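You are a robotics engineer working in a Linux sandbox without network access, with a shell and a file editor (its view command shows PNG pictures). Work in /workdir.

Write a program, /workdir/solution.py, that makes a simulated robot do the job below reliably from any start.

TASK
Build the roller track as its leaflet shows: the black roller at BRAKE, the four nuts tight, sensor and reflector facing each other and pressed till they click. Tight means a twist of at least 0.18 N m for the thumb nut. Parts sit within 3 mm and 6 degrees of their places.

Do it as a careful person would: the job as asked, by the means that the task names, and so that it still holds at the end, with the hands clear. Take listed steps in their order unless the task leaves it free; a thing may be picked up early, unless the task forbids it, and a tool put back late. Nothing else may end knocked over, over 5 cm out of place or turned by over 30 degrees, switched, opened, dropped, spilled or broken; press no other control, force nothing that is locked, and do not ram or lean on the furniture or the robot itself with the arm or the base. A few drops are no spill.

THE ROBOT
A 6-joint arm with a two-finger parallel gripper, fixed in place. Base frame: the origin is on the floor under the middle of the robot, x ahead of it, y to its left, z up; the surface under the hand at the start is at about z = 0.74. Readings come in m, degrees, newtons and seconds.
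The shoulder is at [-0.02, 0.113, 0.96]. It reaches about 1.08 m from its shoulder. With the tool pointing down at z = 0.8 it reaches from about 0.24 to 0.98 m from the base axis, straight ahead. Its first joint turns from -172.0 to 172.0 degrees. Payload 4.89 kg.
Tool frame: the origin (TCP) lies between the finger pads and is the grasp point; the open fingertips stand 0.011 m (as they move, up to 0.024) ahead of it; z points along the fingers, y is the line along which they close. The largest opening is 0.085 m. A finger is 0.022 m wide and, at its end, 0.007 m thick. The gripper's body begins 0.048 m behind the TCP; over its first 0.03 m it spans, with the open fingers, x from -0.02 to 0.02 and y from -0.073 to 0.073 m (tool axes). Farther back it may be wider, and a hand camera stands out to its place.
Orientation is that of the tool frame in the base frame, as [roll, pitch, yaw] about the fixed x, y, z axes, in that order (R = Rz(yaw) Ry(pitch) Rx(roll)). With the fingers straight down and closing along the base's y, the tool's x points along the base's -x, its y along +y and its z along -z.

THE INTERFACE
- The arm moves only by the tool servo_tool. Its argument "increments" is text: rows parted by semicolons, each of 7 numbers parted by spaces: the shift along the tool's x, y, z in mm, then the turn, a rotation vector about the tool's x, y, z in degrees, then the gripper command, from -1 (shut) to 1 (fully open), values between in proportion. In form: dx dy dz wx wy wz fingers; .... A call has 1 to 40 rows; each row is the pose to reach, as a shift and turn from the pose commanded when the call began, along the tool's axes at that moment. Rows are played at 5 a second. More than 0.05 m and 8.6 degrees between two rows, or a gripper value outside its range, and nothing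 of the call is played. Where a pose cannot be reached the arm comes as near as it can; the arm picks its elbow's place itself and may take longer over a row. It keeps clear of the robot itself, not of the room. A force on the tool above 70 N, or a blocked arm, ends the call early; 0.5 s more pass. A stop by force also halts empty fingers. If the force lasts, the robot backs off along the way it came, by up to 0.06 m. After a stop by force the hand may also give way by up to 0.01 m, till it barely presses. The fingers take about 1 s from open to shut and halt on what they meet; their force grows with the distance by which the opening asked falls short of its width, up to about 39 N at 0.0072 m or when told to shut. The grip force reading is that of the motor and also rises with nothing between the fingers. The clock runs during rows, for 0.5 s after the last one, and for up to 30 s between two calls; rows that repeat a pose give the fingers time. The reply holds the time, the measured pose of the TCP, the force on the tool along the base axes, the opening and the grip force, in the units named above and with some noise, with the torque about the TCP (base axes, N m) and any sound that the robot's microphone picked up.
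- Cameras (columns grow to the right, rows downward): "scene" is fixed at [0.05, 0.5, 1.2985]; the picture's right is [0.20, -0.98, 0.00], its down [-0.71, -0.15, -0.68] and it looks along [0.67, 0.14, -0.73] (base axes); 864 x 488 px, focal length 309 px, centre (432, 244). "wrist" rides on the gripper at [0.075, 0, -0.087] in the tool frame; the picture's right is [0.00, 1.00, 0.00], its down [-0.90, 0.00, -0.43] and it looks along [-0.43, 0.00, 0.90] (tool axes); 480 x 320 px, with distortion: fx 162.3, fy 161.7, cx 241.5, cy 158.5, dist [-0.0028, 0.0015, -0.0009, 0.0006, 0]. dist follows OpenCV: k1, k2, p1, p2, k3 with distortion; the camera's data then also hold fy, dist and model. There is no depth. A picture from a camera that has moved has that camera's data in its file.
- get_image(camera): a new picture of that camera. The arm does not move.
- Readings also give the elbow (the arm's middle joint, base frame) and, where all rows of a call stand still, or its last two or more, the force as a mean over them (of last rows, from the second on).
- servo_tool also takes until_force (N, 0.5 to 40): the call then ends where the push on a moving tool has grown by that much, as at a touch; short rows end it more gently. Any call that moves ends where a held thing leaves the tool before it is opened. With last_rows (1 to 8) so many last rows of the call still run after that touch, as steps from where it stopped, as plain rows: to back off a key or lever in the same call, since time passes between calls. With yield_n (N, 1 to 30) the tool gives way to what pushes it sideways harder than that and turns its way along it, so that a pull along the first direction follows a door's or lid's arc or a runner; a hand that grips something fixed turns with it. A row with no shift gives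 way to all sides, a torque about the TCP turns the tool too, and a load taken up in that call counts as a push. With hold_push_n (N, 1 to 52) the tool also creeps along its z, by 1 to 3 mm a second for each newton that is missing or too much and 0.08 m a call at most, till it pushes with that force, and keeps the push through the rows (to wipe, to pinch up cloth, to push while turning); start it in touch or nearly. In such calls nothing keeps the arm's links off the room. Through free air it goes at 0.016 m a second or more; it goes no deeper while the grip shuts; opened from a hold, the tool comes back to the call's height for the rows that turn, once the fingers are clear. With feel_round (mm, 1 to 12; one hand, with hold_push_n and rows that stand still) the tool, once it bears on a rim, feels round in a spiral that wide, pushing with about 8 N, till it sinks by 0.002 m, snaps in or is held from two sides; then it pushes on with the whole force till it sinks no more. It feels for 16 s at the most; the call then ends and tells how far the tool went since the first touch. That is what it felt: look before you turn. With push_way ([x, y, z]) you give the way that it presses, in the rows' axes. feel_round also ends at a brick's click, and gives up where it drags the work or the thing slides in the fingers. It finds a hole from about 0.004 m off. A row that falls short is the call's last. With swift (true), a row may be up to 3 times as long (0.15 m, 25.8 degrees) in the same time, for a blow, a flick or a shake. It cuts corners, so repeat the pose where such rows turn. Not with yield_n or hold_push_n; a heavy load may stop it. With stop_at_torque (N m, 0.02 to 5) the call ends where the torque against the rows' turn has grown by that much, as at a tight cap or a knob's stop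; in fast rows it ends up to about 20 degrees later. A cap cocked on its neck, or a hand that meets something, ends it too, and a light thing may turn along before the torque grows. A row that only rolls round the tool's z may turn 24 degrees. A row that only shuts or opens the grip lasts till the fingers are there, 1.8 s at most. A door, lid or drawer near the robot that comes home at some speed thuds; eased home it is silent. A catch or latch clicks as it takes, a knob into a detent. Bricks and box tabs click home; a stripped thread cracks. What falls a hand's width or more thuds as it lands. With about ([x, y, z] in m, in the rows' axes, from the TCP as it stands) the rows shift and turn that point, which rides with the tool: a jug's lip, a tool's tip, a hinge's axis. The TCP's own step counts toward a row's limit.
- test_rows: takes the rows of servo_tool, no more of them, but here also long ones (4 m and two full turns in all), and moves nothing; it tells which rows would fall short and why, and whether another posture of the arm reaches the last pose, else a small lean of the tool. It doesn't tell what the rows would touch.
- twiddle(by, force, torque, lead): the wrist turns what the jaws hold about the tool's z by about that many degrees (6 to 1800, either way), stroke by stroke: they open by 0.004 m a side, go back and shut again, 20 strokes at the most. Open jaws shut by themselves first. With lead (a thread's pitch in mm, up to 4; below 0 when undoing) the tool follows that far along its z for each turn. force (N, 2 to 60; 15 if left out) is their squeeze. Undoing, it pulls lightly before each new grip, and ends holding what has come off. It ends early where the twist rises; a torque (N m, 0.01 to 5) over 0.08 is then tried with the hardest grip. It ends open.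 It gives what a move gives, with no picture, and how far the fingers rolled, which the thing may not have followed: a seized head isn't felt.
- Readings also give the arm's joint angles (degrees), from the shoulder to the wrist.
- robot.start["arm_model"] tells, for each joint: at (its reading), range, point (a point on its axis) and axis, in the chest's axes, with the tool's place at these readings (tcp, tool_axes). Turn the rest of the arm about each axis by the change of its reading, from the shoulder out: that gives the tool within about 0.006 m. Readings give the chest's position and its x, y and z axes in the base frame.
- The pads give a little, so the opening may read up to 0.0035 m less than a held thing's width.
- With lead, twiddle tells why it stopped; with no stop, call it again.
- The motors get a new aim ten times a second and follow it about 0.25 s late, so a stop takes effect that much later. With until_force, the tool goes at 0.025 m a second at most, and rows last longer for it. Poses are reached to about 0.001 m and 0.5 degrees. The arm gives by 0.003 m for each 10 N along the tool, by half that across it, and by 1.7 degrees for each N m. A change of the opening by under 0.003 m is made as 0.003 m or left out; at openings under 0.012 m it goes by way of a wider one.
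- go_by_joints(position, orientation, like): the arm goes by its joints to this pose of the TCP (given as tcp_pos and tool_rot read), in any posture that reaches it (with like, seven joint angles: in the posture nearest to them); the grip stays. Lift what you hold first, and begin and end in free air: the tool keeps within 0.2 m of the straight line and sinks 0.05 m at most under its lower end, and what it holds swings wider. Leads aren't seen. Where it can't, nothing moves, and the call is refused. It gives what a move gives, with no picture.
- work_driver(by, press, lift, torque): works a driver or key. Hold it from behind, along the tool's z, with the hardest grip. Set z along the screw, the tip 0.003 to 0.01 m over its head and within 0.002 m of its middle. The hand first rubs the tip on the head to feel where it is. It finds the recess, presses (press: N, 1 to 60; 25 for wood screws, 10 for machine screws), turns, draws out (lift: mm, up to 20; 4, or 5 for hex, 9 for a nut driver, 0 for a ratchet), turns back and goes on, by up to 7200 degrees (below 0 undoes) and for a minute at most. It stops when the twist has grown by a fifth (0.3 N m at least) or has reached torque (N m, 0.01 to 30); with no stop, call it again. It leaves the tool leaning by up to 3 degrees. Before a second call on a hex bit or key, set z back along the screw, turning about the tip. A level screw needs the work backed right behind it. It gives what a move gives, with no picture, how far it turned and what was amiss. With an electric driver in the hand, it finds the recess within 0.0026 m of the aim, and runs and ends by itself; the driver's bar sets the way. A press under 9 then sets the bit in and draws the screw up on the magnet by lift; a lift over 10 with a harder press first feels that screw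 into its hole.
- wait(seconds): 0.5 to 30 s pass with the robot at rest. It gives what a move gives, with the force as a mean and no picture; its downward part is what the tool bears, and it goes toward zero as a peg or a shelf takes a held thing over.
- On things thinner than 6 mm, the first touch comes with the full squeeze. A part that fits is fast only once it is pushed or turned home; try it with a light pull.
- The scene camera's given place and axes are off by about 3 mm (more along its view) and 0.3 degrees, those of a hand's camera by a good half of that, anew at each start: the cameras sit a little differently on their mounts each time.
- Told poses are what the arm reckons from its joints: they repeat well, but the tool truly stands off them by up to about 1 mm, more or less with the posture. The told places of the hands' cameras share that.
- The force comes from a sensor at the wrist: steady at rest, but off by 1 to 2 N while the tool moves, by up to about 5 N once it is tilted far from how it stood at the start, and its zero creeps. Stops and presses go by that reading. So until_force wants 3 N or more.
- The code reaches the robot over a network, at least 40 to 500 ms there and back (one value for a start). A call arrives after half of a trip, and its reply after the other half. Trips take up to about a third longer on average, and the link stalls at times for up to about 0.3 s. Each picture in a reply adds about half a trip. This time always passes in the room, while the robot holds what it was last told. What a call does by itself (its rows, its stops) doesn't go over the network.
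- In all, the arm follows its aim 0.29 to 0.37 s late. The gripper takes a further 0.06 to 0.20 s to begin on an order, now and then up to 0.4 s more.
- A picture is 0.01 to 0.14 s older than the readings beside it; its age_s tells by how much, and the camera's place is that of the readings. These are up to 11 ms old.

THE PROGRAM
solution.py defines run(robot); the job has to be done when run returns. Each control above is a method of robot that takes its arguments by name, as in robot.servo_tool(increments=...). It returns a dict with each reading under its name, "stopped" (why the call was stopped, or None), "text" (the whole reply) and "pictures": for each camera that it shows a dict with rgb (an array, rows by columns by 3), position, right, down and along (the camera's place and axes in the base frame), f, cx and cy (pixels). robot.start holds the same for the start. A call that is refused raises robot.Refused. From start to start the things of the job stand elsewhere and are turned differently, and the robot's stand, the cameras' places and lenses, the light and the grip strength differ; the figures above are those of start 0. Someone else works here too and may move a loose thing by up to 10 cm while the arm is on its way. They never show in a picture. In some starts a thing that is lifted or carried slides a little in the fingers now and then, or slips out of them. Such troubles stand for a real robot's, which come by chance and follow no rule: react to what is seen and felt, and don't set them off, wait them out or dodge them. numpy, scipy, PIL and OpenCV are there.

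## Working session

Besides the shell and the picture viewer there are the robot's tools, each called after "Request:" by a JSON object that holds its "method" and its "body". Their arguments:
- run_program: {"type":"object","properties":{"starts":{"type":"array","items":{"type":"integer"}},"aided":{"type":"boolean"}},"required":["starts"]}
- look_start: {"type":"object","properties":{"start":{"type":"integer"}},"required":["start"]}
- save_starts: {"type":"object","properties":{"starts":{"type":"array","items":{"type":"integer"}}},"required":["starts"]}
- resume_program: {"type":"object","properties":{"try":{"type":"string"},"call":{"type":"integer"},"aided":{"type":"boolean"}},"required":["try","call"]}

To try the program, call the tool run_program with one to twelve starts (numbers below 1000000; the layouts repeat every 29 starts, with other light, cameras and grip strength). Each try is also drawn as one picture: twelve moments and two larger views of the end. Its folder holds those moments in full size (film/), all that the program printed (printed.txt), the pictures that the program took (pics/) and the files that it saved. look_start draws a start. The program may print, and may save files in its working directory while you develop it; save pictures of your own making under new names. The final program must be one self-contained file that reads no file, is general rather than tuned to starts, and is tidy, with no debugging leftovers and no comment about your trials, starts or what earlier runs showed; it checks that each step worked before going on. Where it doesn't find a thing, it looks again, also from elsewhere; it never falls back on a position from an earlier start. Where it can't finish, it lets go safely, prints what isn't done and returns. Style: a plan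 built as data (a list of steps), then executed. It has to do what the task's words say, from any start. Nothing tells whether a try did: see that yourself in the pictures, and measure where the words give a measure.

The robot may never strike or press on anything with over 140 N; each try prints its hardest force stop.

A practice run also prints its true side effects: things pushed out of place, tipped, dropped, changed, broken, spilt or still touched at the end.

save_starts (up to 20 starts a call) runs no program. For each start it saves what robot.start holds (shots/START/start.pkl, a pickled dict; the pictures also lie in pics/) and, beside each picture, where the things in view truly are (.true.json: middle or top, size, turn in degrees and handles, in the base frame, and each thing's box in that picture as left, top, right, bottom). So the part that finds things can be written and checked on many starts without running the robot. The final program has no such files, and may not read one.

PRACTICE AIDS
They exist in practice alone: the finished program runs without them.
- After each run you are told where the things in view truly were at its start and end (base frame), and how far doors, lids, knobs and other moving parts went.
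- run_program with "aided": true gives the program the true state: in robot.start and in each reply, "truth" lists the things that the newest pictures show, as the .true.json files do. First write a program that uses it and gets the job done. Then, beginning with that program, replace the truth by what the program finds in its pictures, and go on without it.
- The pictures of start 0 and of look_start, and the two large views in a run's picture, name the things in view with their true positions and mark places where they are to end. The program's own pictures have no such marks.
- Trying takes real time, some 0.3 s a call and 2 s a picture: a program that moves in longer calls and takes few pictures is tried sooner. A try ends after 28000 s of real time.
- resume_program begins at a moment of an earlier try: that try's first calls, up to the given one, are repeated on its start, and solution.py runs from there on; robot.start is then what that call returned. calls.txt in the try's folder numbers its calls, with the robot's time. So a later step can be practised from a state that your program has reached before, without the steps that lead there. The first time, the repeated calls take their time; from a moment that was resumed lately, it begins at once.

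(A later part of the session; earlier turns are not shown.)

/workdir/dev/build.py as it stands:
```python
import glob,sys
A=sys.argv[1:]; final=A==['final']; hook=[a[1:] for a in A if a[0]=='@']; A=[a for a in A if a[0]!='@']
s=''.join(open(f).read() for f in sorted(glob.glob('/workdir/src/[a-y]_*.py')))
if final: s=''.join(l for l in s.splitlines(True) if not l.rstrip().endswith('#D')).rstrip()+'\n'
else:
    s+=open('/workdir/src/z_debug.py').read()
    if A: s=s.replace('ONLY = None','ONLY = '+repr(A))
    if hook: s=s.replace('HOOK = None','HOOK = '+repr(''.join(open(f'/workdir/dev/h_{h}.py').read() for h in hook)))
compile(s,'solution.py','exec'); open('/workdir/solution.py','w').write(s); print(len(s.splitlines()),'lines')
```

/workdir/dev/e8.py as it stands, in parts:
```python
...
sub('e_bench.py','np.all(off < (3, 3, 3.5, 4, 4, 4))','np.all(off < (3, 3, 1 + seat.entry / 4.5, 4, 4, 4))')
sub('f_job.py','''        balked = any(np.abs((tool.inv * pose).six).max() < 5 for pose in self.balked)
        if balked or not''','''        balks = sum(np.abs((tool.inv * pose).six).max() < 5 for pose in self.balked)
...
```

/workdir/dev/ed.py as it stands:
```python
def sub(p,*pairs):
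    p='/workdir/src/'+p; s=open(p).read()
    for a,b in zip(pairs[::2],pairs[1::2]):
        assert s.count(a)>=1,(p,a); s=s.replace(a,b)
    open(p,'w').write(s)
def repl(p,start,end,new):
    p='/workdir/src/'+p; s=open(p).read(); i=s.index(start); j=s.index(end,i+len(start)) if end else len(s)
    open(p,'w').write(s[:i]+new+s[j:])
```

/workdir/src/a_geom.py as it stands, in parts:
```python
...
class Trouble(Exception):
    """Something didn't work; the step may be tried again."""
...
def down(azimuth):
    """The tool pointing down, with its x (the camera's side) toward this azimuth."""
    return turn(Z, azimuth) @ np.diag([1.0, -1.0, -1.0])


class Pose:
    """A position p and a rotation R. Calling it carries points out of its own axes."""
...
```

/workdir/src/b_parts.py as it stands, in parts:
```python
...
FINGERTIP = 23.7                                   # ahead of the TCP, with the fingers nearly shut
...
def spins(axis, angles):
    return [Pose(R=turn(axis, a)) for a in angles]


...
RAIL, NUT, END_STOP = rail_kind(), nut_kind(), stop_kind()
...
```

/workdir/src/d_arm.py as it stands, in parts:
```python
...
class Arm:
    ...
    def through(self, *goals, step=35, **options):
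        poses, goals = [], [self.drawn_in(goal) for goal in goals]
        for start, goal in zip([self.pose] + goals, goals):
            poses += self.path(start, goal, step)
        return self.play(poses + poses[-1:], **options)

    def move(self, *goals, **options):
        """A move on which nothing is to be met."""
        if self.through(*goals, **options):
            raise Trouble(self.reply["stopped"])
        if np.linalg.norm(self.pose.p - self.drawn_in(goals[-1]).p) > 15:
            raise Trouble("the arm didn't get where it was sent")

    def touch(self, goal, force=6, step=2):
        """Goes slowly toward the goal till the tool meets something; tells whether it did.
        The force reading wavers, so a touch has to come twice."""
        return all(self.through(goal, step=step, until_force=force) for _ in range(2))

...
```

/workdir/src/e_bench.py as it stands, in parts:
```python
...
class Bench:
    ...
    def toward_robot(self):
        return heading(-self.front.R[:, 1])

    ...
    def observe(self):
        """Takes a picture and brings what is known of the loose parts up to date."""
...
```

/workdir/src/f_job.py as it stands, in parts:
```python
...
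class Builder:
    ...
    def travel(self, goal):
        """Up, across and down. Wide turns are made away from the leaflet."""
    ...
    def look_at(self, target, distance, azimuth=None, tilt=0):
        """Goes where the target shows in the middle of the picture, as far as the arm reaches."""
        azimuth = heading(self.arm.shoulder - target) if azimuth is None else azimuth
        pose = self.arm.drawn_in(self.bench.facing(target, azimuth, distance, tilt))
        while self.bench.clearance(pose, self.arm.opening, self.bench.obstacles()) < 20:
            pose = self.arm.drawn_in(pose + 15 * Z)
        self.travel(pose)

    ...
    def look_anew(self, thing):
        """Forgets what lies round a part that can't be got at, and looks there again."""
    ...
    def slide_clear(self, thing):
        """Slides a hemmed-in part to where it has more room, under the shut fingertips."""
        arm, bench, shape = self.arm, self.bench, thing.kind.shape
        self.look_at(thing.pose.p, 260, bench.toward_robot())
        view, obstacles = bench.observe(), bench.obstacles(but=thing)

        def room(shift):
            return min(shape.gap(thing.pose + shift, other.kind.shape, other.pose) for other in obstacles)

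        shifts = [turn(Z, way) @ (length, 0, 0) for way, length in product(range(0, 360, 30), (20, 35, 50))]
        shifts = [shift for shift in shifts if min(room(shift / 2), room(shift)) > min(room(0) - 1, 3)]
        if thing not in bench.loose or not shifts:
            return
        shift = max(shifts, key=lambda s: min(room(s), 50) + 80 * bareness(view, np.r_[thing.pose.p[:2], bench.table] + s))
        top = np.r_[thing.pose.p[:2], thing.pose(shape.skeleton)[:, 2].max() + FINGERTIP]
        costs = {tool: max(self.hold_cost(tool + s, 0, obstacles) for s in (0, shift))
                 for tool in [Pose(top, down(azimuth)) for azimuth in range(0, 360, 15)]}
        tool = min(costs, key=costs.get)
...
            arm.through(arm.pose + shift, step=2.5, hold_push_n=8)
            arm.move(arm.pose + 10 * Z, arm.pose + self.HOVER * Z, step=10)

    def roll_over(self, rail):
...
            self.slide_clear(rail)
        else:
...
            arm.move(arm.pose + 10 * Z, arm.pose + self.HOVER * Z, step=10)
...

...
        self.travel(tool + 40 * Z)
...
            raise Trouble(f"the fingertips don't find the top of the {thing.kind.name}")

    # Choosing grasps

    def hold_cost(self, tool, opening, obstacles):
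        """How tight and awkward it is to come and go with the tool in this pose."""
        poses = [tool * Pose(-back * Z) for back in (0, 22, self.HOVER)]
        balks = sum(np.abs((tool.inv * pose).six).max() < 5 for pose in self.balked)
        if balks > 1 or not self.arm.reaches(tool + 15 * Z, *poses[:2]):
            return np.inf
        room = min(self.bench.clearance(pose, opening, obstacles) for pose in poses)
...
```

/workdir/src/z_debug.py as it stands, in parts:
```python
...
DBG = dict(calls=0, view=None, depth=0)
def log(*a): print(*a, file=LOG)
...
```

```bash
cd /workdir/runs; grep -E "^ST|TROUBLE|Error" 039_start2007/log.txt
```

```text
ST push [0.59 -8.27 8.15] [0.74, 0.756] 0 tip [0.09 -32.47 11.65] [0.9 0.3 0.6]
ST push [0.59 -8.27 8.15] [0.74, 0.756] 0 tip [-0.02 -27.71 11.65] [ 0.3 -0.4  0.2]
ST push [0.81 -5.45 8.15] [0.74, 0.756] 0 tip [0.03 -24.82 13.65] [ 0.6  0.1 -0.5]
ST push [0.93 -4.05 8.15] [0.74, 0.756] 0 tip [0.01 -23.30 15.15] [ 0.4 -0.3  0.2]
ST push [1.04 -2.64 8.15] [0.74, 0.756] 0 tip [-0.29 -20.89 17.25] [ 0.4  0.3 -0.7]
ST push [1.04 -2.64 8.15] [0.74, 0.756] 0 tip [0.57 -18.97 17.95] [ 0.4  0.3 -0.6]
ST push [1.04 -2.64 8.15] [0.74, 0.756] 0 tip [-0.35 -15.78 19.15] [ 0.3 -0.3 -0.8]
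ST push [1.04 -2.64 8.15] [0.74, 0.756] 0 tip [-0.53 -12.79 19.05] [ 1.3  0.7 -0.3]
ST push [1.04 -2.64 8.15] [0.74, 0.756] 0 tip [0.25 -10.72 20.25] [ 1.8 -0.1 -1.1]
ST push [1.04 -2.64 8.15] [0.74, 0.756] 0 tip [0.67 -7.56 19.15] [ 0.6 -0.1 -0.7]
ST end [1.04 -2.64 8.15] [0.74, 0.756] 0 tip [0.38 -7.68 89.75] [ 0.8 -0.5 -0.2]
ST steep [-1.20 -7.58 8.15] [0.74, 0.756] 0 tip [-0.14 -33.00 12.25] [-0.5 -0.4  0.3]
ST steep [-1.20 -7.58 8.15] [0.74, 0.756] 0 tip [-0.77 -26.75 12.45] [-0.2 -1.1 -1.3]
ST steep [-0.33 -5.52 8.15] [0.74, 0.756] 0 tip [0.57 -25.27 14.25] [ 0.3  0.3 -0.7]
ST steep [-0.21 -4.12 8.15] [0.74, 0.756] 0 tip [0.26 -23.05 16.35] [-0.5 -0.6 -0.5]
ST steep [-0.21 -4.12 8.15] [0.74, 0.756] 0 tip [-0.87 -19.41 19.05] [ 0.  -0.5  0. ]
ST steep [-0.21 -4.12 8.15] [0.74, 0.756] 0 tip [0.22 -17.86 20.05] [-0.4 -0.  -0.8]
ST steep [-0.21 -4.12 8.15] [0.74, 0.756] 0 tip [0.32 -14.32 20.85] [-0.9 -1.  -0.1]
ST steep [-0.21 -4.12 8.15] [0.74, 0.756] 0 tip [0.38 -11.00 21.95] [-1.1 -0.7 -0.2]
ST steep [-0.21 -4.12 8.15] [0.74, 0.756] 0 tip [-0.23 -7.61 20.95] [-0.3 -0.7 -0.4]
ST steep [-0.21 -4.12 8.15] [0.74, 0.756] 0 tip [-0.23 -4.42 21.05] [-1.1 -0.7 -0.4]
ST end [-0.21 -4.12 8.15] [0.74, 0.756] 0 tip [-0.35 -4.13 91.25] [-0.9  0.3 -0.7]
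ST top3 [0.14 -8.40 8.15] [0.74, 0.756] 0 tip [0.03 8.29 19.85] [ 1.  -0.1  0.8]
ST top3 [0.14 -8.40 8.15] [0.74, 0.756] 0 tip [-0.17 8.33 16.35] [ 0.4 -0.7  4. ]
ST top3 [0.25 -6.99 9.15] [0.74, 0.758] 7 tip [-0.05 10.45 16.25] [-1.2  0.3  5.2]
ST top3 [0.36 -5.58 10.15] [0.74, 0.76] 17 tip [0.35 13.35 15.75] [-0.5  1.5  8.1]
ST top3 [0.47 -4.17 10.15] [0.74, 0.761] 23 tip [0.15 14.90 15.55] [0.1 2.2 8.1]
ST top3 [0.47 -4.17 8.15] [0.74, 0.756] 90 tip [0.22 15.74 10.05] [ 0.5  0.5 -0.4]
ST top3 [0.47 -4.17 8.15] [0.74, 0.756] 90 tip [-0.72 18.23 12.45] [ 0.6  0.7 -0.6]
ST top3 [0.47 -4.17 8.15] [0.74, 0.756] 90 tip [0.29 21.98 12.45] [ 0.3 -0.3 -0.3]
ST top3 [0.47 -4.17 8.15] [0.74, 0.756] 90 tip [-0.18 22.37 9.85] [0.6 0.7 0.8]
ST top3 [0.47 -4.17 8.15] [0.74, 0.756] 90 tip [0.47 24.24 8.75] [ 0.8  0.  -0.3]
ST top3 [0.47 -4.17 8.15] [0.74, 0.756] 90 tip [-0.35 24.72 6.15] [1.2 1.1 0.2]
ST top3 [0.47 -4.17 8.15] [0.74, 0.756] 90 tip [0.39 41.12 16.45] [ 1.4  0.  -0.4]
ST end [0.47 -4.17 8.15] [0.74, 0.756] 90 tip [0.43 40.77 86.75] [ 0.7  0.3 -0.6]
ST top6 [-0.36 -7.76 8.15] [0.74, 0.756] 90 tip [-0.06 5.20 19.55] [-0.6 -1.  -1. ]
ST top6 [-0.36 -7.76 8.15] [0.74, 0.756] 90 tip [-0.05 5.19 16.05] [-0.5 -0.7  2.4]
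ST top6 [-0.24 -6.35 8.15] [0.74, 0.756] 90 tip [0.20 5.93 16.35] [-0.9 -2.6  5. ]
ST top6 [0.02 -3.53 8.15] [0.74, 0.756] 90 tip [-0.03 9.00 16.25] [ 0.1 -2.4  3.9]
ST top6 [-1.14 -0.59 8.15] [0.74, 0.756] 89 tip [-0.32 11.58 16.25] [-1.4 -3.6  6.1]
ST top6 [-0.89 2.23 8.15] [0.74, 0.756] 90 tip [-0.29 14.74 16.05] [-0.7 -3.8  6.9]
ST top6 [0.00 4.28 8.15] [0.74, 0.756] 90 tip [0.08 16.45 16.05] [-1.5 -3.6  9. ]
ST top6 [-0.64 5.05 8.15] [0.74, 0.756] 89 tip [-0.01 17.73 16.15] [ 0.5 -4.5 14.3]
ST top6 [-0.51 6.45 8.15] [0.74, 0.756] 89 tip [-0.45 19.16 16.15] [ 1.3 -7.  23.4]
ST top6 [-1.03 8.63 8.15] [0.74, 0.756] 88 tip [-0.74 20.65 15.95] [ 1.6 -9.7 35.9]
ST top6 [-1.03 8.63 8.15] [0.74, 0.756] 89 tip [-0.73 21.70 16.05] [  0.9 -12.6  50.5]
ST top6 [-1.19 30.65 8.15] [0.74, 0.756] 90 tip [-0.78 43.52 16.15] [-2.8 -8.  48.9]
!! TROUBLE the arm didn't get where it was sent
ST push [0.44 -8.47 8.15] [0.74, 0.756] 90 tip [-0.28 -32.65 11.95] [0.2 0.3 0.2]
ST push [0.44 -8.47 8.15] [0.74, 0.756] 90 tip [0.57 -27.25 10.65] [-0.1 -0.3 -0.3]
ST push [0.27 -6.24 8.15] [0.74, 0.756] 90 tip [-0.72 -25.46 13.85] [ 0.4 -0.5 -0.2]
ST push [0.11 -4.01 8.15] [0.74, 0.756] 90 tip [0.69 -23.34 15.25] [ 0.6 -0.4 -0.7]
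ST push [0.45 -2.64 8.15] [0.74, 0.756] 90 tip [-0.09 -20.66 17.25] [ 0.5 -0.1 -0.1]
ST push [0.45 -2.64 8.15] [0.74, 0.756] 90 tip [-0.00 -18.28 18.25] [ 0.7 -0.3 -0.4]
ST push [0.45 -2.64 8.15] [0.74, 0.756] 90 tip [0.14 -15.98 19.35] [ 1.2  0.5 -0.7]
ST push [0.45 -2.64 8.15] [0.74, 0.756] 90 tip [-0.83 -13.18 19.15] [ 0.3  0.3 -0.3]
ST push [0.45 -2.64 8.15] [0.74, 0.756] 90 tip [0.70 -10.87 19.25] [ 0.3  0.5 -0.8]
ST push [0.45 -2.64 8.15] [0.74, 0.756] 90 tip [-0.59 -7.33 19.95] [ 0.4  0.3 -1.1]
ST end [0.45 -2.64 8.15] [0.74, 0.756] 90 tip [-0.67 -7.38 89.75] [ 0.3  0.1 -0.5]
ST steep [-0.63 -7.82 8.15] [0.74, 0.756] 90 tip [-0.57 -33.06 11.95] [-0.1 -0.3 -0.2]
ST steep [-0.63 -7.82 8.15] [0.74, 0.756] 90 tip [0.20 -27.71 11.95] [-0.9 -0.4 -0.1]
ST steep [-0.28 -6.45 8.15] [0.74, 0.756] 90 tip [0.37 -25.05 15.05] [-0.5 -0.2 -0.8]
ST steep [-0.96 -3.36 8.15] [0.74, 0.756] 90 tip [-0.31 -22.43 16.05] [-0.8 -0.5  0.3]
ST steep [-0.96 -3.36 8.15] [0.74, 0.756] 90 tip [-0.40 -20.04 19.05] [-0.4  0.1 -0.5]
ST steep [-0.96 -3.36 8.15] [0.74, 0.756] 90 tip [0.77 -18.30 19.95] [ 0.1 -0.4 -1.6]
ST steep [-0.96 -3.36 8.15] [0.74, 0.756] 90 tip [-0.06 -13.99 20.95] [ 0.2 -0.7 -0.3]
ST steep [-0.96 -3.36 8.15] [0.74, 0.756] 90 tip [0.19 -10.49 22.15] [-0.7 -0.3  0.1]
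ST steep [-0.96 -3.36 8.15] [0.74, 0.756] 90 tip [-0.38 -8.16 21.05] [-0.3 -0.7  0.4]
ST steep [-0.96 -3.36 8.15] [0.74, 0.756] 90 tip [0.58 -4.09 21.05] [-0.6 -0.6  0.2]
ST end [-0.96 -3.36 8.15] [0.74, 0.756] 90 tip [0.73 -4.35 91.05] [-0.7 -0.4 -0.4]
ST top3 [0.50 -8.45 8.15] [0.74, 0.756] 90 tip [0.04 7.31 20.05] [0.8 0.1 0.2]
ST top3 [0.50 -8.45 8.15] [0.74, 0.756] 90 tip [-0.23 7.94 16.15] [ 0.1 -1.5  2.6]
ST top3 [0.35 -6.22 9.15] [0.74, 0.759] 102 tip [-0.49 11.06 16.45] [-0.6 -0.5  6.1]
ST top3 [1.21 -5.72 10.15] [0.74, 0.76] 106 tip [0.13 12.58 16.25] [-1.2  0.8 10.4]
ST top3 [1.21 -5.72 8.15] [0.74, 0.756] 180 tip [0.52 13.98 10.95] [ 0.1  0.2 -0.1]
ST top3 [1.21 -5.72 8.15] [0.74, 0.756] 180 tip [-0.14 17.10 14.15] [-0.1  0.4 -0.1]
ST top3 [1.21 -5.72 8.15] [0.74, 0.756] 180 tip [-0.09 18.98 13.05] [-0.1 -0.1 -0.3]
ST top3 [1.21 -5.72 8.15] [0.74, 0.756] 180 tip [0.13 20.97 11.45] [ 1.2 -0.   0.3]
ST top3 [1.21 -5.72 8.15] [0.74, 0.756] 180 tip [-0.22 22.16 10.55] [0.6 0.1 0.2]
ST top3 [1.21 -5.72 8.15] [0.74, 0.756] 180 tip [0.02 24.50 8.55] [-0.4  0.5 -0.6]
ST top3 [1.21 -5.72 8.15] [0.74, 0.756] 180 tip [0.42 25.20 6.55] [-0.3  0.3 -0.5]
ST top3 [1.21 -5.72 8.15] [0.74, 0.756] 180 tip [-0.38 41.30 15.55] [ 0.3 -0.1 -0.5]
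ST end [1.21 -5.72 8.15] [0.74, 0.756] 180 tip [-0.45 41.07 85.85] [ 0.3  0.1 -0.4]
ValueError: min() iterable argument is empty
```

```bash
cd /workdir/dev; python3 - <<'E'
from ed import *
repl('f_job.py','''        tool = min(costs, key=costs.get)
        if costs[tool] == np.inf:
            return
        arm.opening = 0
''','    # Choosing grasps','''        tool = min(costs, key=costs.get)
        if costs[tool] < np.inf:
            self.touch_top(thing, tool)
            arm.through(arm.pose + shift, step=2.5, hold_push_n=8)
            arm.move(arm.pose + 10 * Z, arm.pose + self.HOVER * Z, step=10)

    def roll_over(self, rail):
        """Rolls a rail off its side: the shut fingertips press just inside its edge and draw outward."""
        arm, bench, costs = self.arm, self.bench, {}
        obstacles = bench.obstacles(but=rail)
        for half, x, azimuth in product(spins(Z, (0, 180)), (0, -40, 40), (90, -90)):
            way = [rail.pose * half * Pose((x, y, z + FINGERTIP), down(azimuth)) for y, z in ((16.3, 8), (30, 4))]
            costs[tuple(way)] = max(self.hold_cost(tool, 0, obstacles) for tool in way) + abs(x) / 4
        start, end = min(costs, key=costs.get)
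        if costs[start, end] == np.inf:
            self.slide_clear(rail)
        else:
            self.touch_top(rail, start)
            shift = (end.p - start.p) * (1, 1, 0)
            arm.through(arm.pose + -Z, arm.pose + (shift - 2.5 * Z), step=1)
            arm.move(arm.pose + 10 * Z, arm.pose + self.HOVER * Z, step=10)
        self.look_anew(rail)

    def touch_top(self, thing, tool):
        """Sets the shut fingertips on a part's top."""
        self.arm.opening = 0
        self.travel(tool + 40 * Z)
        if self.arm.touch(tool + 8 * Z, step=4) or not self.arm.touch(tool + -5 * Z, force=4, step=1):
            self.balked.append(tool)
            raise Trouble(f"the fingertips don't find the top of the {thing.kind.name}")

''')
E
cat > h_roll.py <<'E'
def roll_test(self):
    for p in [t.pose.p for t in self.bench.loose if t.kind is RAIL]:
        self.look_at(p, 260, self.bench.toward_robot()); self.bench.observe()
        rail = min([t for t in self.bench.loose if t.kind is RAIL], key=lambda t: np.linalg.norm(t.pose.p - p))
        self.roll_over(rail)
        log("ROLLED", [(x["tilt"], x["yaw"]) for x in DBG["truth"] or [] if "rail" in x["name"]])
    self.awkward.clear()
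_plan0 = plan
def plan():
    P = _plan0()
    return P[:4] + [("roll", roll_test)] + [s for s in P if "rail" in s[0]]
E
python3 build.py @roll
```

```text
1599 lines
```

Request:
{"method": "run_program", "body": {"starts": [2002,2005,2004,1092], "aided": true}}

```text
start 2002: the program ran to its end; ended at 707 s after 298 calls; force stops 0; side effects: none; picture: runs/040_start2002/film.png
truly, at the start (base frame, m): track frame middle [0.576, 0.683, 0.784], turned -47.0 degrees; black brake roller middle [0.268, 0.886, 0.761], turned -7.0 degrees; blue roller middle [0.149, 0.9, 0.761], turned -7.0 degrees; blue roller middle [0.209, 0.893, 0.761], turned -7.0 degrees; blue roller middle [0.328, 0.879, 0.761], turned -7.0 degrees; blue roller middle [0.813, 0.538, 0.761], turned -42.0 degrees; blue roller middle [0.857, 0.498, 0.761], turned -42.0 degrees; blue roller middle [0.902, 0.458, 0.761], turned -42.0 degrees; guide rail middle [0.4, 0.513, 0.748], turned -44.0 degrees; guide rail middle [0.464, 0.542, 0.748], turned 128.0 degrees; end stop middle [0.524, 0.356, 0.758], turned -66.0 degrees; thumb nut middle [0.28, 0.705, 0.747], turned -65.0 degrees; thumb nut middle [0.644, 0.349, 0.747], turned -66.0 degrees; thumb nut middle [0.244, 0.646, 0.747], turned 127.0 degrees; light sensor middle [0.694, 0.396, 0.751], turned 25.0 degrees; reflector middle [0.663, 0.431, 0.75], turned -31.0 degrees
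truly, at the end (base frame, m): track frame middle [0.55, 0.65, 0.784], turned -47.0 degrees; black brake roller middle [0.268, 0.886, 0.761], turned -7.0 degrees; blue roller middle [0.149, 0.9, 0.761], turned -7.0 degrees; blue roller middle [0.209, 0.893, 0.761], turned -7.0 degrees; blue roller middle [0.328, 0.879, 0.761], turned -7.0 degrees; blue roller middle [0.813, 0.538, 0.761], turned -42.0 degrees; blue roller middle [0.857, 0.498, 0.761], turned -42.0 degrees; blue roller middle [0.902, 0.458, 0.761], turned -42.0 degrees; guide rail middle [0.501, 0.616, 0.808], turned -47.0 degrees; guide rail middle [0.588, 0.697, 0.808], turned 133.0 degrees; end stop middle [0.524, 0.356, 0.758], turned -66.0 degrees; thumb nut middle [0.28, 0.705, 0.747], turned -65.0 degrees; thumb nut middle [0.644, 0.349, 0.747], turned -66.0 degrees; thumb nut middle [0.244, 0.646, 0.747], turned 127.0 degrees; light sensor middle [0.694, 0.396, 0.751], turned 25.0 degrees; reflector middle [0.663, 0.431, 0.75], turned -31.0 degrees
put on guide rail 2: the guide rail can't be got at
put on guide rail 2: the guide rail can't be got at
The roller track is built.

start 2005: the program ran to its end; ended at 296 s after 118 calls; force stops 1, the hardest at 70 N; side effects: none; picture: runs/040_start2005/film.png
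truly, at the start (base frame, m): track frame middle [0.704, 0.517, 0.784], turned -48.0 degrees; black brake roller middle [0.501, 0.754, 0.761], turned -32.0 degrees; blue roller middle [0.4, 0.819, 0.761], turned -32.0 degrees; blue roller middle [0.451, 0.787, 0.761], turned -32.0 degrees; blue roller middle [0.552, 0.722, 0.761], turned -32.0 degrees; blue roller middle [0.931, 0.384, 0.761], turned -48.0 degrees; blue roller middle [0.971, 0.34, 0.761], turned -48.0 degrees; blue roller middle [1.011, 0.295, 0.761], turned -48.0 degrees; guide rail middle [0.511, 0.388, 0.748], turned -43.0 degrees; guide rail middle [0.503, 0.479, 0.748], turned -45.0 degrees; end stop middle [0.808, 0.033, 0.758], turned 37.0 degrees; thumb nut middle [0.359, 0.524, 0.747], turned -66.0 degrees; thumb nut middle [0.859, 0.124, 0.747], turned -107.0 degrees; thumb nut middle [0.404, 0.68, 0.747], turned 172.0 degrees; thumb nut middle [0.765, 0.16, 0.747], turned 3.0 degrees; light sensor middle [0.743, 0.266, 0.751], turned -175.0 degrees
truly, at the end (base frame, m): track frame middle [0.689, 0.505, 0.784], turned -48.0 degrees; black brake roller middle [0.501, 0.754, 0.761], turned -32.0 degrees; blue roller middle [0.4, 0.819, 0.761], turned -32.0 degrees; blue roller middle [0.451, 0.787, 0.761], turned -32.0 degrees; blue roller middle [0.552, 0.722, 0.761], turned -32.0 degrees; blue roller middle [0.931, 0.384, 0.761], turned -48.0 degrees; blue roller middle [0.971, 0.34, 0.761], turned -48.0 degrees; blue roller middle [1.011, 0.295, 0.761], turned -48.0 degrees; guide rail middle [0.64, 0.47, 0.808], turned -48.0 degrees; guide rail middle [0.728, 0.552, 0.808], turned -48.0 degrees; end stop middle [0.808, 0.033, 0.758], turned 37.0 degrees; thumb nut middle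 [0.359, 0.524, 0.747], turned -66.0 degrees; thumb nut middle [0.859, 0.124, 0.747], turned -107.0 degrees; thumb nut middle [0.404, 0.68, 0.747], turned 172.0 degrees; thumb nut middle [0.765, 0.16, 0.747], turned 3.0 degrees; light sensor middle [0.743, 0.266, 0.751], turned -175.0 degrees
put on guide rail 1: stopped in row 4: the force on the tool passed its limit at
put on guide rail 2: the fingers met something at the guide rail
The roller track is built.

start 2004: the program ran to its end; ended at 141 s after 75 calls; force stops 0; side effects: none; picture: runs/040_start2004/film.png
truly, at the start (base frame, m): track frame middle [0.604, 0.46, 0.784], turned 129.0 degrees; black brake roller middle [0.385, 0.729, 0.761], turned -40.0 degrees; blue roller middle [0.292, 0.806, 0.761], turned -40.0 degrees; blue roller middle [0.338, 0.768, 0.761], turned -40.0 degrees; blue roller middle [0.431, 0.691, 0.761], turned -40.0 degrees; blue roller middle [0.8, 0.312, 0.761], turned -49.0 degrees; blue roller middle [0.839, 0.267, 0.761], turned -49.0 degrees; blue roller middle [0.878, 0.221, 0.761], turned -49.0 degrees; guide rail middle [0.475, 0.323, 0.748], turned -44.0 degrees; guide rail middle [0.491, 0.357, 0.748], turned -46.0 degrees; end stop middle [0.985, 0.136, 0.758], turned 76.0 degrees; thumb nut middle [0.252, 0.534, 0.747], turned 144.0 degrees; thumb nut middle [0.717, 0.042, 0.747], turned 135.0 degrees; thumb nut middle [0.324, 0.54, 0.747], turned 142.0 degrees; thumb nut middle [0.679, 0.105, 0.747], turned -152.0 degrees; light sensor middle [0.643, 0.184, 0.751], turned 91.0 degrees
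truly, at the end (base frame, m): track frame middle [0.604, 0.46, 0.784], turned 129.0 degrees; black brake roller middle [0.385, 0.729, 0.761], turned -40.0 degrees; blue roller middle [0.292, 0.806, 0.761], turned -40.0 degrees; blue roller middle [0.338, 0.768, 0.761], turned -40.0 degrees; blue roller middle [0.431, 0.691, 0.761], turned -40.0 degrees; blue roller middle [0.8, 0.312, 0.761], turned -49.0 degrees; blue roller middle [0.839, 0.267, 0.761], turned -49.0 degrees; guide rail middle [0.655, 0.491, 0.808], turned -51.0 degrees; guide rail middle [0.563, 0.415, 0.808], turned -51.0 degrees; thumb nut middle [0.252, 0.534, 0.747], turned 144.0 degrees; thumb nut middle [0.717, 0.042, 0.747], turned 135.0 degrees; thumb nut middle [0.324, 0.54, 0.747], turned 142.0 degrees; thumb nut middle [0.679, 0.105, 0.747], turned -152.0 degrees; light sensor middle [0.643, 0.184, 0.751], turned 91.0 degrees; reflector middle [0.729, 0.19, 0.762], turned -26.0 degrees; roller track leaflet middle [0.853, 0.601, 0.873], turned -48.0 degrees
The roller track is built.

start 1092: the program ran to its end; ended at 206 s after 99 calls; force stops 0; side effects: none; picture: runs/040_start1092/film.png
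truly, at the start (base frame, m): track frame middle [0.528, 0.593, 0.784], turned -40.0 degrees; black brake roller middle [0.296, 0.801, 0.761], turned -42.0 degrees; blue roller middle [0.206, 0.881, 0.761], turned -42.0 degrees; blue roller middle [0.251, 0.841, 0.761], turned -42.0 degrees; blue roller middle [0.34, 0.761, 0.761], turned -42.0 degrees; blue roller middle [0.699, 0.434, 0.761], turned -43.0 degrees; blue roller middle [0.742, 0.393, 0.761], turned -43.0 degrees; blue roller middle [0.786, 0.352, 0.761], turned -43.0 degrees; guide rail middle [0.411, 0.356, 0.748], turned -42.0 degrees; guide rail middle [0.395, 0.495, 0.748], turned -53.0 degrees; end stop middle [0.86, 0.272, 0.758], turned 126.0 degrees; thumb nut middle [0.279, 0.519, 0.747], turned 165.0 degrees; thumb nut middle [0.61, 0.177, 0.747], turned 96.0 degrees; thumb nut middle [0.206, 0.55, 0.747], turned -104.0 degrees; thumb nut middle [0.714, 0.232, 0.747], turned -143.0 degrees; light sensor middle [0.552, 0.295, 0.751], turned 112.0 degrees
truly, at the end (base frame, m): track frame middle [0.528, 0.593, 0.784], turned -40.0 degrees; black brake roller middle [0.296, 0.801, 0.761], turned -42.0 degrees; blue roller middle [0.206, 0.881, 0.761], turned -42.0 degrees; blue roller middle [0.251, 0.841, 0.761], turned -42.0 degrees; blue roller middle [0.34, 0.761, 0.761], turned -42.0 degrees; blue roller middle [0.699, 0.434, 0.761], turned -43.0 degrees; blue roller middle [0.786, 0.352, 0.761], turned -43.0 degrees; guide rail middle [0.561, 0.644, 0.808], turned -40.0 degrees; guide rail middle [0.484, 0.553, 0.808], turned -40.0 degrees; thumb nut middle [0.279, 0.519, 0.747], turned 165.0 degrees; thumb nut middle [0.61, 0.177, 0.747], turned 96.0 degrees; thumb nut middle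 [0.206, 0.55, 0.747], turned -104.0 degrees; light sensor middle [0.552, 0.295, 0.751], turned 112.0 degrees; reflector middle [0.63, 0.247, 0.75], turned 58.0 degrees; roller track leaflet middle [0.756, 0.738, 0.873], turned -42.0 degrees; roller cradle middle [0.273, 0.821, 0.75], turned -42.0 degrees
The roller track is built.
```

```bash
cd /workdir/runs; for s in 2002 2005 2004 1092; do echo "--- $s"; awk '/== roll/{f=1} f' 040_start$s/log.txt | grep -E "ROLLED|roll_over|slide|TROUBLE|held|==|observe|route|survey" | cut -c1-150; done; awk '/roll_over/{f=1} f' 040_start2005/log.txt | head -16 | cut -c1-150
```

```text
--- 2002
== roll
  observe 0.3s 16 new: gone:
 roll_over
  observe 0.2s 15 new: guide rail[   2 -232    8]0.86(0.72, 0.96, 0.96) gone:
ROLLED [(90, -44.0), (0, 128.0)]
  observe 0.5s 16 new: guide rail[  25 -174    8]0.91(0.73, 1.0, 1.0) gone:
 roll_over
  observe 0.3s 15 new: guide rail[  25 -173    8]0.79(0.8, 0.86, 0.89) gone:
ROLLED [(90, -46.0), (0, 128.0)]
== put on guide rail 1
 route 0.1s guide rail [  25. -173.    8.] [(0, 97, 0), (0, 93, 0)]
  observe 0.1s 15 new: gone:
  held 1.0 0.92 [0.08 0.97 0.30 0.00 -0.02 0.01]
  held 0.99 0.93 [0.10 0.93 0.12 0.00 -0.21 0.06]
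   #64 t140 servo {'hold_push_n': 12, 'feel_round': 3, 'push_way': [-0.0017453283658983086, -0.0034906460986588498, 0.9999923845803573]} 5 p [-32.28 6
== put on guide rail 2
 survey
  observe 0.3s 15 new: guide rail[   0 -285    8]0.95(0.91, 1.0, 0.95) gone:
  observe 0.3s 15 new: gone:
  observe 0.2s 15 new: gone:
 route 0.1s guide rail [   0. -285.    8.] [(0, 93, 0), (0, 93, 0)]
  observe 0.3s 15 new: gone:
 roll_over
  observe 0.1s 15 new: guide rail[   0 -284    8]0.87(0.75, 0.93, 1.0) gone:
 route 0.1s guide rail [  -0. -284.    8.] [(0, 93, 0), (0, 93, 0)]
  observe 0.3s 15 new: gone:
 roll_over
  observe 0.1s 15 new: guide rail[  -1 -284    8]0.82(0.8, 0.85, 0.97) gone:
 route 0.1s guide rail [  -1. -284.    8.] [(0, 93, 0), (0, 93, 0)]
  observe 0.3s 15 new: gone:
 roll_over
  observe 0.1s 15 new: guide rail[   0 -284    8]0.81(0.82, 0.84, 0.93) gone:
 route 0.1s guide rail [   0. -284.    8.] [(0, 93, 0), (0, 93, 0)]
  observe 0.3s 15 new: gone:
 roll_over
  observe 0.1s 15 new: guide rail[  -1 -285    8]0.86(0.76, 0.9, 1.0) gone:
 route 0.1s guide rail [  -1. -285.    8.] [(0, 93, 0), (0, 93, 0)]
  observe 0.3s 15 new: gone:
 roll_over
  observe 0.1s 15 new: guide rail[  -1 -284    8]0.83(0.8, 0.86, 0.97) gone:
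 route 0.1s guide rail [  -1. -284.    8.] [(0, 93, 0), (0, 93, 0)]
  observe 0.3s 15 new: gone:
 roll_over
  observe 0.1s 15 new: guide rail[  -1 -284    8]0.80(0.78, 0.86, 0.93) gone:
 route 0.1s guide rail [  -1. -284.    8.] [(0, 93, 0), (0, 93, 0)]
  observe 0.3s 15 new: gone:
 roll_over
  observe 0.1s 15 new: guide rail[  -1 -284    8]0.87(0.75, 0.93, 1.0) gone:
 route 0.1s guide rail [  -1. -284.    8.] [(0, 93, 0), (0, 93, 0)]
  observe 0.3s 15 new: gone:
 roll_over
  observe 0.1s 15 new: guide rail[  -2 -283    8]0.84(0.79, 0.88, 0.97) gone:
!! TROUBLE the guide rail can't be got at
  observe 0.3s 16 new: thumb nut[-170 -347   13]0.79(0.68, 0.84, 1.0) gone:
 route 0.1s guide rail [  -2. -283.    8.] [(0, 93, 0), (0, 93, 0)]
  observe 0.3s 16 new: gone:
 roll_over
  observe 0.1s 15 new: guide rail[  -1 -283    8]0.81(0.82, 0.85, 0.92) gone: thumb nut[-170 -347   13]0.79(0.68, 0.84, 1.0)
 route 0.1s guide rail [  -1. -283.    8.] [(0, 93, 0), (0, 93, 0)]
  observe 0.3s 15 new: gone:
 roll_over
  observe 0.1s 15 new: guide rail[  -1 -283    8]0.85(0.75, 0.91, 1.0) gone:
 route 0.1s guide rail [  -1. -283.    8.] [(0, 93, 0), (0, 93, 0)]
  observe 0.3s 15 new: gone:
 roll_over
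  observe 0.1s 15 new: guide rail[  -1 -283    8]0.82(0.79, 0.85, 0.97) gone:
 route 0.1s guide rail [  -1. -283.    8.] [(0, 93, 0), (0, 93, 0)]
  observe 0.3s 15 new: gone:
 roll_over
  observe 0.1s 15 new: guide rail[  -1 -283    8]0.81(0.82, 0.85, 0.93) gone:
 route 0.1s guide rail [  -1. -283.    8.] [(0, 93, 0), (0, 93, 0)]
  observe 0.3s 15 new: gone:
 roll_over
  observe 0.2s 15 new: guide rail[  -2 -282    8]0.87(0.75, 0.94, 1.0) gone:
 route 0.1s guide rail [  -2. -282.    8.] [(0, 93, 0), (0, 93, 0)]
  observe 0.3s 15 new: gone:
 roll_over
  observe 0.1s 15 new: guide rail[  -2 -281    8]0.83(0.79, 0.86, 0.97) gone:
 route 0.1s guide rail [  -2. -281.    8.] [(0, 93, 0), (0, 93, 0)]
  observe 0.3s 15 new: gone:
 roll_over
  observe 0.1s 15 new: guide rail[  -1 -281    8]0.81(0.82, 0.86, 0.93) gone:
 route 0.1s guide rail [  -1. -281.    8.] [(0, 93, 0), (0, 93, 0)]
  observe 0.3s 15 new: gone:
 roll_over
  observe 0.1s 15 new: guide rail[  -2 -279    8]0.89(0.75, 0.98, 0.98) gone:
!! TROUBLE the guide rail can't be got at
  observe 0.4s 16 new: thumb nut[-175 -348   13]0.72(0.64, 0.77, 1.0) gone:
 route 0.1s guide rail [  -2. -279.    8.] [(0, 93, 0), (0, 93, 0)]
  observe 0.3s 16 new: gone:
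 roll_over
  observe 0.1s 15 new: guide rail[  -2 -278    8]0.82(0.79, 0.85, 0.97) gone: thumb nut[-175 -348   13]0.72(0.64, 0.77, 1.0)
 route 0.1s guide rail [  -2. -278.    8.] [(0, 93, 0), (0, 93, 0)]
  observe 0.3s 15 new: gone:
 roll_over
  observe 0.1s 15 new: guide rail[  -2 -277    8]0.82(0.81, 0.89, 0.91) gone:
 route 0.1s guide rail [  -2. -277.    8.] [(0, 93, 0), (0, 93, 0)]
  observe 0.3s 15 new: gone:
 roll_over
  observe 0.1s 15 new: guide rail[  -2 -286    8]0.87(0.76, 0.93, 1.0) gone:
 route 0.1s guide rail [  -2. -286.    8.] [(0, 93, 0), (0, 93, 0)]
  observe 0.1s 15 new: gone:
  held 0.99 0.9 [0.57 0.87 0.25 0.00 -0.01 0.14]
  held 1.0 0.92 [0.54 0.85 -0.02 0.00 -0.15 0.16]
   #294 t701 servo {'hold_push_n': 12, 'feel_round': 3, 'push_way': [0.01047178411624579, -0.0017452326684366313, 0.9999436463623115]} 5 p [-32.13 -59
--- 2005
== roll
  observe 0.2s 17 new: gone:
 roll_over
  observe 0.2s 17 new: guide rail[ -34 -231    7]0.90(0.71, 1.0, 1.0) gone:
ROLLED [(0, -43.0), (0, -45.0)]
  observe 0.2s 17 new: gone:
 roll_over
  observe 0.3s 17 new: guide rail[-108 -177    7]0.88(0.76, 0.95, 0.97) gone:
ROLLED [(0, -43.0), (0, -45.0)]
== put on guide rail 1
 route 0.1s guide rail [-108. -177.    7.] [(0, 82, 0), (0, 80, 0)]
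  observe 0.2s 17 new: gone:
!! TROUBLE stopped in row 4: the force on the tool passed its limit at 70 N (the readings are from after the stop); the commanded pose is now the meas
   #56 t143 servo  1 p [-133.25 -156.57 39.87] F [-0.1  0.3  0.5] w 0.0 stops so far: 1, the hardest at 70 N|stopped in row 1: the held thing left the
  observe 0.3s 17 new: guide rail[-108 -172    7]0.90(0.7, 1.0, 1.0) gone:
 route 0.1s guide rail [-108. -172.    7.] [(0, 84, 0), (0, 80, 0)]
  observe 0.3s 17 new: gone:
  held 1.0 0.9 [0.72 0.64 -0.01 0.00 -0.07 -0.03]
  held 0.97 0.92 [1.01 0.69 -0.70 0.00 -1.24 -0.04]
   #78 t199 servo {'hold_push_n': 12, 'feel_round': 3, 'push_way': [-0.010471784116245792, -0.006980877511030022, 0.9999208014070906]} 5 p [-33.74 59.
== put on guide rail 2
 route 0.1s guide rail [ -35. -231.    7.] [(0, 73, 0), (0, 79, 0)]
  observe 0.1s 16 new: gone:
!! TROUBLE the fingers met something at the guide rail
  observe 0.5s 16 new: gone:
 route 0.1s guide rail [ -34. -231.    7.] [(0, -112, 0), (0, 78, 0)]
  observe 0.3s 16 new: guide rail[  34 -233    7]0.83(0.96, 1.0, 0.71) gone: guide rail[ -34 -231    7]0.94(0.71, 1.0, 1.0)
 route 0.1s guide rail [  34. -233.    7.] [(0, 66, 0), (0, 78, 0)]
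  observe 0.1s 16 new: gone:
  held 1.0 0.88 [0.64 0.61 0.29 0.00 -0.13 0.08]
  held 0.98 0.91 [0.79 0.57 -0.22 0.00 -1.18 0.09]
   #114 t288 servo {'hold_push_n': 12, 'feel_round': 3, 'push_way': [-0.029666244085110753, -0.0017445601772797213, 0.9995583377030428]} 5 p [-33.76 -
--- 2004
== roll
  observe 0.1s 16 new: gone:
 roll_over
  observe 0.2s 15 new: guide rail[  22 -183    9]0.84(0.73, 0.9, 0.99) gone:
ROLLED [(0, -44.0), (0, -46.0)]
  observe 0.4s 16 new: guide rail[   6 -149    9]0.90(0.72, 0.99, 1.0) gone:
 roll_over
  observe 0.2s 16 new: guide rail[  22 -183    9]0.87(0.87, 0.87, 1.0) guide rail[   6 -150    9]0.83(0.77, 0.88, 0.97) gone:
ROLLED [(0, -44.0), (0, -46.0)]
== put on guide rail 1
 route 0.1s guide rail [   6. -150.    9.] [(0, 74, 0), (0, 81, 0)]
  observe 0.3s 16 new: gone:
  held 1.0 0.93 [0.63 -0.18 -0.82 -0.00 -0.08 -0.08]
  held 1.0 0.93 [0.63 -0.16 -0.99 -0.00 -0.10 -0.08]
== put on guide rail 2
 route 0.1s guide rail [  23. -184.    9.] [(0, 70, 0), (0, 82, 0)]
  observe 0.1s 15 new: gone:
  held 1.0 0.91 [0.45 -0.15 -0.94 -0.00 -0.17 -0.22]
  held 1.0 0.94 [0.43 -0.16 -0.84 -0.00 0.06 -0.20]
--- 1092
== roll
  observe 0.7s 16 new: gone:
 roll_over
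  observe 0.4s 16 new: guide rail[  64 -252    8]0.72(0.7, 0.73, 1.0) gone:
ROLLED [(0, -42.0), (0, -53.0)]
  observe 0.7s 16 new: gone:
 roll_over
  observe 0.3s 15 new: gone:
ROLLED [(0, -42.0), (90, -53.0)]
== put on guide rail 1
 route 0.1s guide rail [  65. -252.    8.] [(0, 75, 0), (0, 85, 0)]
  observe 0.4s 15 new: gone:
  held 0.99 0.88 [-0.15 0.74 -1.34 0.00 -0.21 0.04]
  held 0.95 0.93 [-0.17 0.74 -0.86 0.00 0.35 0.03]
== put on guide rail 2
 survey
  observe 0.2s 14 new: gone:
  observe 0.2s 14 new: gone:
  observe 0.2s 15 new: guide rail[ -51 -162    8]0.75(0.73, 0.79, 0.94) gone:
 route 0.1s guide rail [ -51. -162.    8.] [(0, 100, 0), (0, 84, 0)]
  observe 0.3s 15 new: gone:
  observe 0.3s 15 new: gone:
 roll_over
  observe 0.1s 14 new: gone:
 survey
  observe 0.6s 15 new: guide rail[ -42 -178    8]0.84(0.81, 0.99, 0.83) gone:
  observe 1.1s 15 new: gone:
  observe 0.5s 15 new: gone:
 route 0.1s guide rail [ -42. -177.    8.] [(0, 98, 0), (0, 84, 0)]
  observe 0.1s 15 new: gone:
  held 0.97 0.9 [-1.15 0.69 -1.05 0.00 0.08 0.11]
  held 0.99 0.91 [-0.87 0.78 0.15 0.00 -0.49 0.06]
 roll_over
   #31 t79 servo  6 p [-34.57 -194.41 79.57] F [-0.1 -0.4 -0.1] w 0.0 
        err [0.00 -0.46 0.13 -0.10 0.30 -0.09]
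   #32 t82 servo {'until_force': 6} 9 p [-34.84 -194.71 47.47] F [-0.4 -0.2  0. ] w 0.0 
        err [0.27 -0.17 0.23 -0.20 -0.10 -0.09]
   #33 t86 servo {'until_force': 4} 14 p [-34.84 -194.71 40.17] F [-0.9  0.4  0.5] w 0.0 stopped in row 11: touch
        err [0.27 -0.17 -5.47 0.30 -0.10 -0.09]
   #34 t87 servo {'until_force': 4} 7 p [-34.84 -194.85 40.17] F [-0.7  0.6  0.3] w 0.0 stopped in row 4: touch
        err [0.41 -0.16 -5.47 0.30 -0.10 -0.09]
   #35 t92 servo  17 p [-36.36 -180.91 37.47] F [-0.4 -0.4 -0.5] w 0.0 
        err [-0.32 0.24 0.20 0.00 0.00 0.00]
   #36 t95 servo  10 p [-36.08 -180.75 107.37] F [-0.8 -0.3 -0.9] w 0.0 
        err [-0.13 -0.29 0.10 0.00 0.00 0.00]
 look_anew
   #37 t98 servo  5 p [-33.20 -225.78 110.37] F [-0.6 -0.2  0.1] w 0.0 
        err [0.36 0.13 -0.10 -0.10 0.10 0.37]
```

```bash
cd /workdir/runs; awk '/== put on guide rail 1/{f=1} f' 040_start2005/log.txt | head -24 | cut -c1-330; echo; awk '/== put on guide rail 2/{f=1} f' 040_start2005/log.txt | head -20 | cut -c1-230; echo;  awk '/== put on guide rail 2/{f=1} f' 040_start2002/log.txt | grep -A9 roll_over | grep -v err | head -40 | cut -c1-150
```

```text
== put on guide rail 1
 mount guide rail
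 route 0.1s guide rail [-108. -177.    7.] [(0, 82, 0), (0, 80, 0)]
 take
   #49 t129 servo  23 p [-132.62 -157.81 96.87] F [-0.5  0.  -0.4] w 26.0 
        err [-0.07 -0.33 -0.01 0.00 -0.20 0.09]
   #50 picture
  observe 0.2s 17 new: gone:
   #51 t132 servo  4 p [-132.46 -156.89 72.17] F [-0.3 -0.3  0.2] w 26.0 
        err [0.01 0.26 -0.31 0.10 0.20 0.02]
   #52 t135 servo {'until_force': 6} 10 p [-132.72 -157.32 38.77] F [-0.1 -0.  -0.1] w 26.0 
        err [0.29 -0.17 0.09 0.10 0.20 0.02]
   #53 t138 servo {'until_force': 6} 7 p [-131.94 -157.36 26.77] F [ 0.1  0.  -0.3] w 26.0 
        err [-0.48 -0.24 0.09 0.10 -0.30 0.02]
   #54 t140 servo  1 p [-131.80 -157.35 26.77] F [0.2 0.1 0.1] w 16.0 
   #55 t142 servo  8 p [-132.90 -156.48 39.07] F [ 0.2  0.2 -0.1] w 16.4 stops so far: 1, the hardest at 70 N|stopped in row 4: the force on the tool passed its limit at 70 N (the readings are from after the stop); the commanded pose is now the measured one
        err [0.43 0.68 37.79 0.10 -0.30 0.02]
!! TROUBLE stopped in row 4: the force on the tool passed its limit at 70 N (the readings are from after the stop); the commanded pose is now the measured one
 recover
   #56 t143 servo  1 p [-133.25 -156.57 39.87] F [-0.1  0.3  0.5] w 0.0 stops so far: 1, the hardest at 70 N|stopped in row 1: the held thing left the tool; the commanded pose is now the measured one
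   #57 t144 servo  1 p [-133.25 -156.57 40.27] F [ 0.  -0.1  0.6] w 6.1 stops so far: 1, the hardest at 70 N
   #58 t148 servo  9 p [-133.18 -156.50 109.67] F [-0.6 -0.2 -0.8] w 6.1 stops so far: 1, the hardest at 70 N
        err [-0.43 0.07 0.60 0.00 0.00 0.00]
   #59 t153 servo  18 p [-124.93 -221.79 210.77] F [-0.6  0.1 -0.4] w 85.3 stops so far: 1, the hardest at 70 N

== put on guide rail 2
 mount guide rail
 route 0.1s guide rail [ -35. -231.    7.] [(0, 73, 0), (0, 79, 0)]
 take
   #83 t211 servo  12 p [-60.79 -213.85 96.87] F [0.1 0.3 0.6] w 26.0 stops so far: 1, the hardest at 70 N
        err [1.13 -0.55 -0.01 -0.10 -0.00 0.03]
   #84 picture
  observe 0.1s 16 new: gone:
   #85 t214 servo  4 p [-57.90 -213.49 71.17] F [-0.7 -0.   0.3] w 26.0 stops so far: 1, the hardest at 70 N
        err [-0.87 -0.30 0.69 -0.10 -0.00 0.00]
   #86 t217 servo {'until_force': 6} 10 p [-58.58 -212.75 39.77] F [-0.3  0.1  1.4] w 26.0 stops so far: 1, the hardest at 70 N
        err [-0.26 0.51 -0.91 -0.10 -0.00 0.00]
   #87 t219 servo {'until_force': 6} 8 p [-58.65 -212.68 39.77] F [-0.5  0.   1.3] w 26.0 stops so far: 1, the hardest at 70 N|stopped in row 3: touch
        err [-0.19 0.58 -12.91 0.10 -0.10 0.00]
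   #88 t221 servo {'until_force': 6} 8 p [-58.65 -212.68 39.77] F [-0.3 -0.2  1.4] w 26.0 stops so far: 1, the hardest at 70 N|stopped in row 4: touch
        err [-0.19 0.58 -12.91 0.10 -0.10 0.00]
!! TROUBLE the fingers met something at the guide rail
 recover
   #89 t222 servo  1 p [-58.66 -212.54 39.77] F [-0.5 -0.1  0.6] w 26.0 stops so far: 1, the hardest at 70 N
   #90 t224 servo  1 p [-58.66 -212.54 39.77] F [-0.4 -0.   0.7] w 31.9 stops so far: 1, the hardest at 70 N

 roll_over
   #77 t168 servo  19 p [-4.28 -264.22 79.28] F [-0.3  0.1  0.1] w 0.0 
   #78 t171 servo {'until_force': 6} 9 p [-4.26 -262.88 47.98] F [-0.1  0.1  0.4] w 0.0 
   #79 t174 servo {'until_force': 4} 15 p [-4.47 -262.96 39.98] F [-0.5  0.2  1. ] w 0.0 stopped in row 12: touch
   #80 t175 servo {'until_force': 4} 7 p [-4.40 -263.02 39.98] F [-0.3 -0.   0.5] w 0.0 stopped in row 4: touch
   #81 t179 servo  16 p [-4.24 -277.24 37.48] F [0.1 0.1 0.1] w 0.0 
--
 roll_over
   #87 t193 servo  19 p [-6.42 -263.73 79.58] F [-0.1  0.1  0.4] w 0.0 
   #88 t195 servo {'until_force': 6} 9 p [-6.22 -263.51 47.28] F [-0.3 -0.2  0.5] w 0.0 
   #89 t198 servo {'until_force': 4} 14 p [-7.14 -263.47 39.88] F [ 0.1 -0.1  0.7] w 0.0 stopped in row 11: touch
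   #90 t200 servo {'until_force': 4} 7 p [-7.14 -263.47 39.88] F [ 0.  -0.1  0.5] w 0.0 stopped in row 4: touch
   #91 t204 servo  16 p [-7.00 -277.41 37.58] F [-0.1  0.1  0.2] w 0.0 
--
 roll_over
   #97 t220 servo  19 p [-4.44 -263.80 79.58] F [ 0.  -0.4  0.3] w 0.0 
   #98 t222 servo {'until_force': 6} 9 p [-4.59 -263.67 48.08] F [-0.4 -0.6  0.1] w 0.0 
   #99 t225 servo {'until_force': 4} 15 p [-5.16 -263.40 40.18] F [-0.1 -0.   0.7] w 0.0 stopped in row 11: touch
   #100 t226 servo {'until_force': 4} 7 p [-5.14 -263.97 40.18] F [-0.1  0.1  0.5] w 0.0 stopped in row 4: touch
   #101 t230 servo  16 p [-5.07 -277.84 37.58] F [-0.1 -0.2  0.1] w 0.0 
--
 roll_over
   #107 t245 servo  19 p [-4.43 -263.94 79.98] F [-0.1 -0.3  0.5] w 0.0 
   #108 t248 servo {'until_force': 6} 10 p [-4.53 -263.31 48.48] F [-0.1 -0.2  0.1] w 0.0 
   #109 t250 servo {'until_force': 4} 15 p [-4.44 -263.66 40.18] F [-0.1 -0.   1. ] w 0.0 stopped in row 12: touch
   #110 t252 servo {'until_force': 4} 7 p [-4.71 -264.24 39.98] F [-0.3 -0.6  1.1] w 0.0 stopped in row 4: touch
   #111 t256 servo  16 p [-4.50 -277.96 37.38] F [-0.2  0.1  0.2] w 0.0 
--
 roll_over
   #117 t269 servo  20 p [-4.92 -264.32 79.58] F [-0.3 -0.6  0.4] w 0.0 
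   #118 t272 servo {'until_force': 6} 9 p [-4.86 -263.96 47.98] F [-0.1 -0.6  0.3] w 0.0 
   #119 t275 servo {'until_force': 4} 15 p [-4.76 -264.73 40.08] F [ 0.4 -0.3  0.2] w 0.0 stopped in row 12: touch
   #120 t276 servo {'until_force': 4} 7 p [-4.85 -264.10 40.08] F [ 0.2 -0.3  0.4] w 0.0 stopped in row 4: touch
   #121 t280 servo  16 p [-4.59 -277.46 37.48] F [ 0.  -0.3  0. ] w 0.0 
--
 roll_over
   #127 t296 servo  20 p [-5.06 -264.18 79.88] F [ 0.3 -0.1  0.5] w 0.0 
   #128 t299 servo {'until_force': 6} 10 p [-4.86 -263.82 47.38] F [-0.2 -0.2  0.4] w 0.0 
   #129 t302 servo {'until_force': 4} 14 p [-4.79 -263.89 40.08] F [-0.1 -0.6  0.6] w 0.0 stopped in row 10: touch
   #130 t303 servo {'until_force': 4} 7 p [-4.72 -263.95 40.08] F [ 0.  -0.4  0.6] w 0.0 stopped in row 4: touch
```

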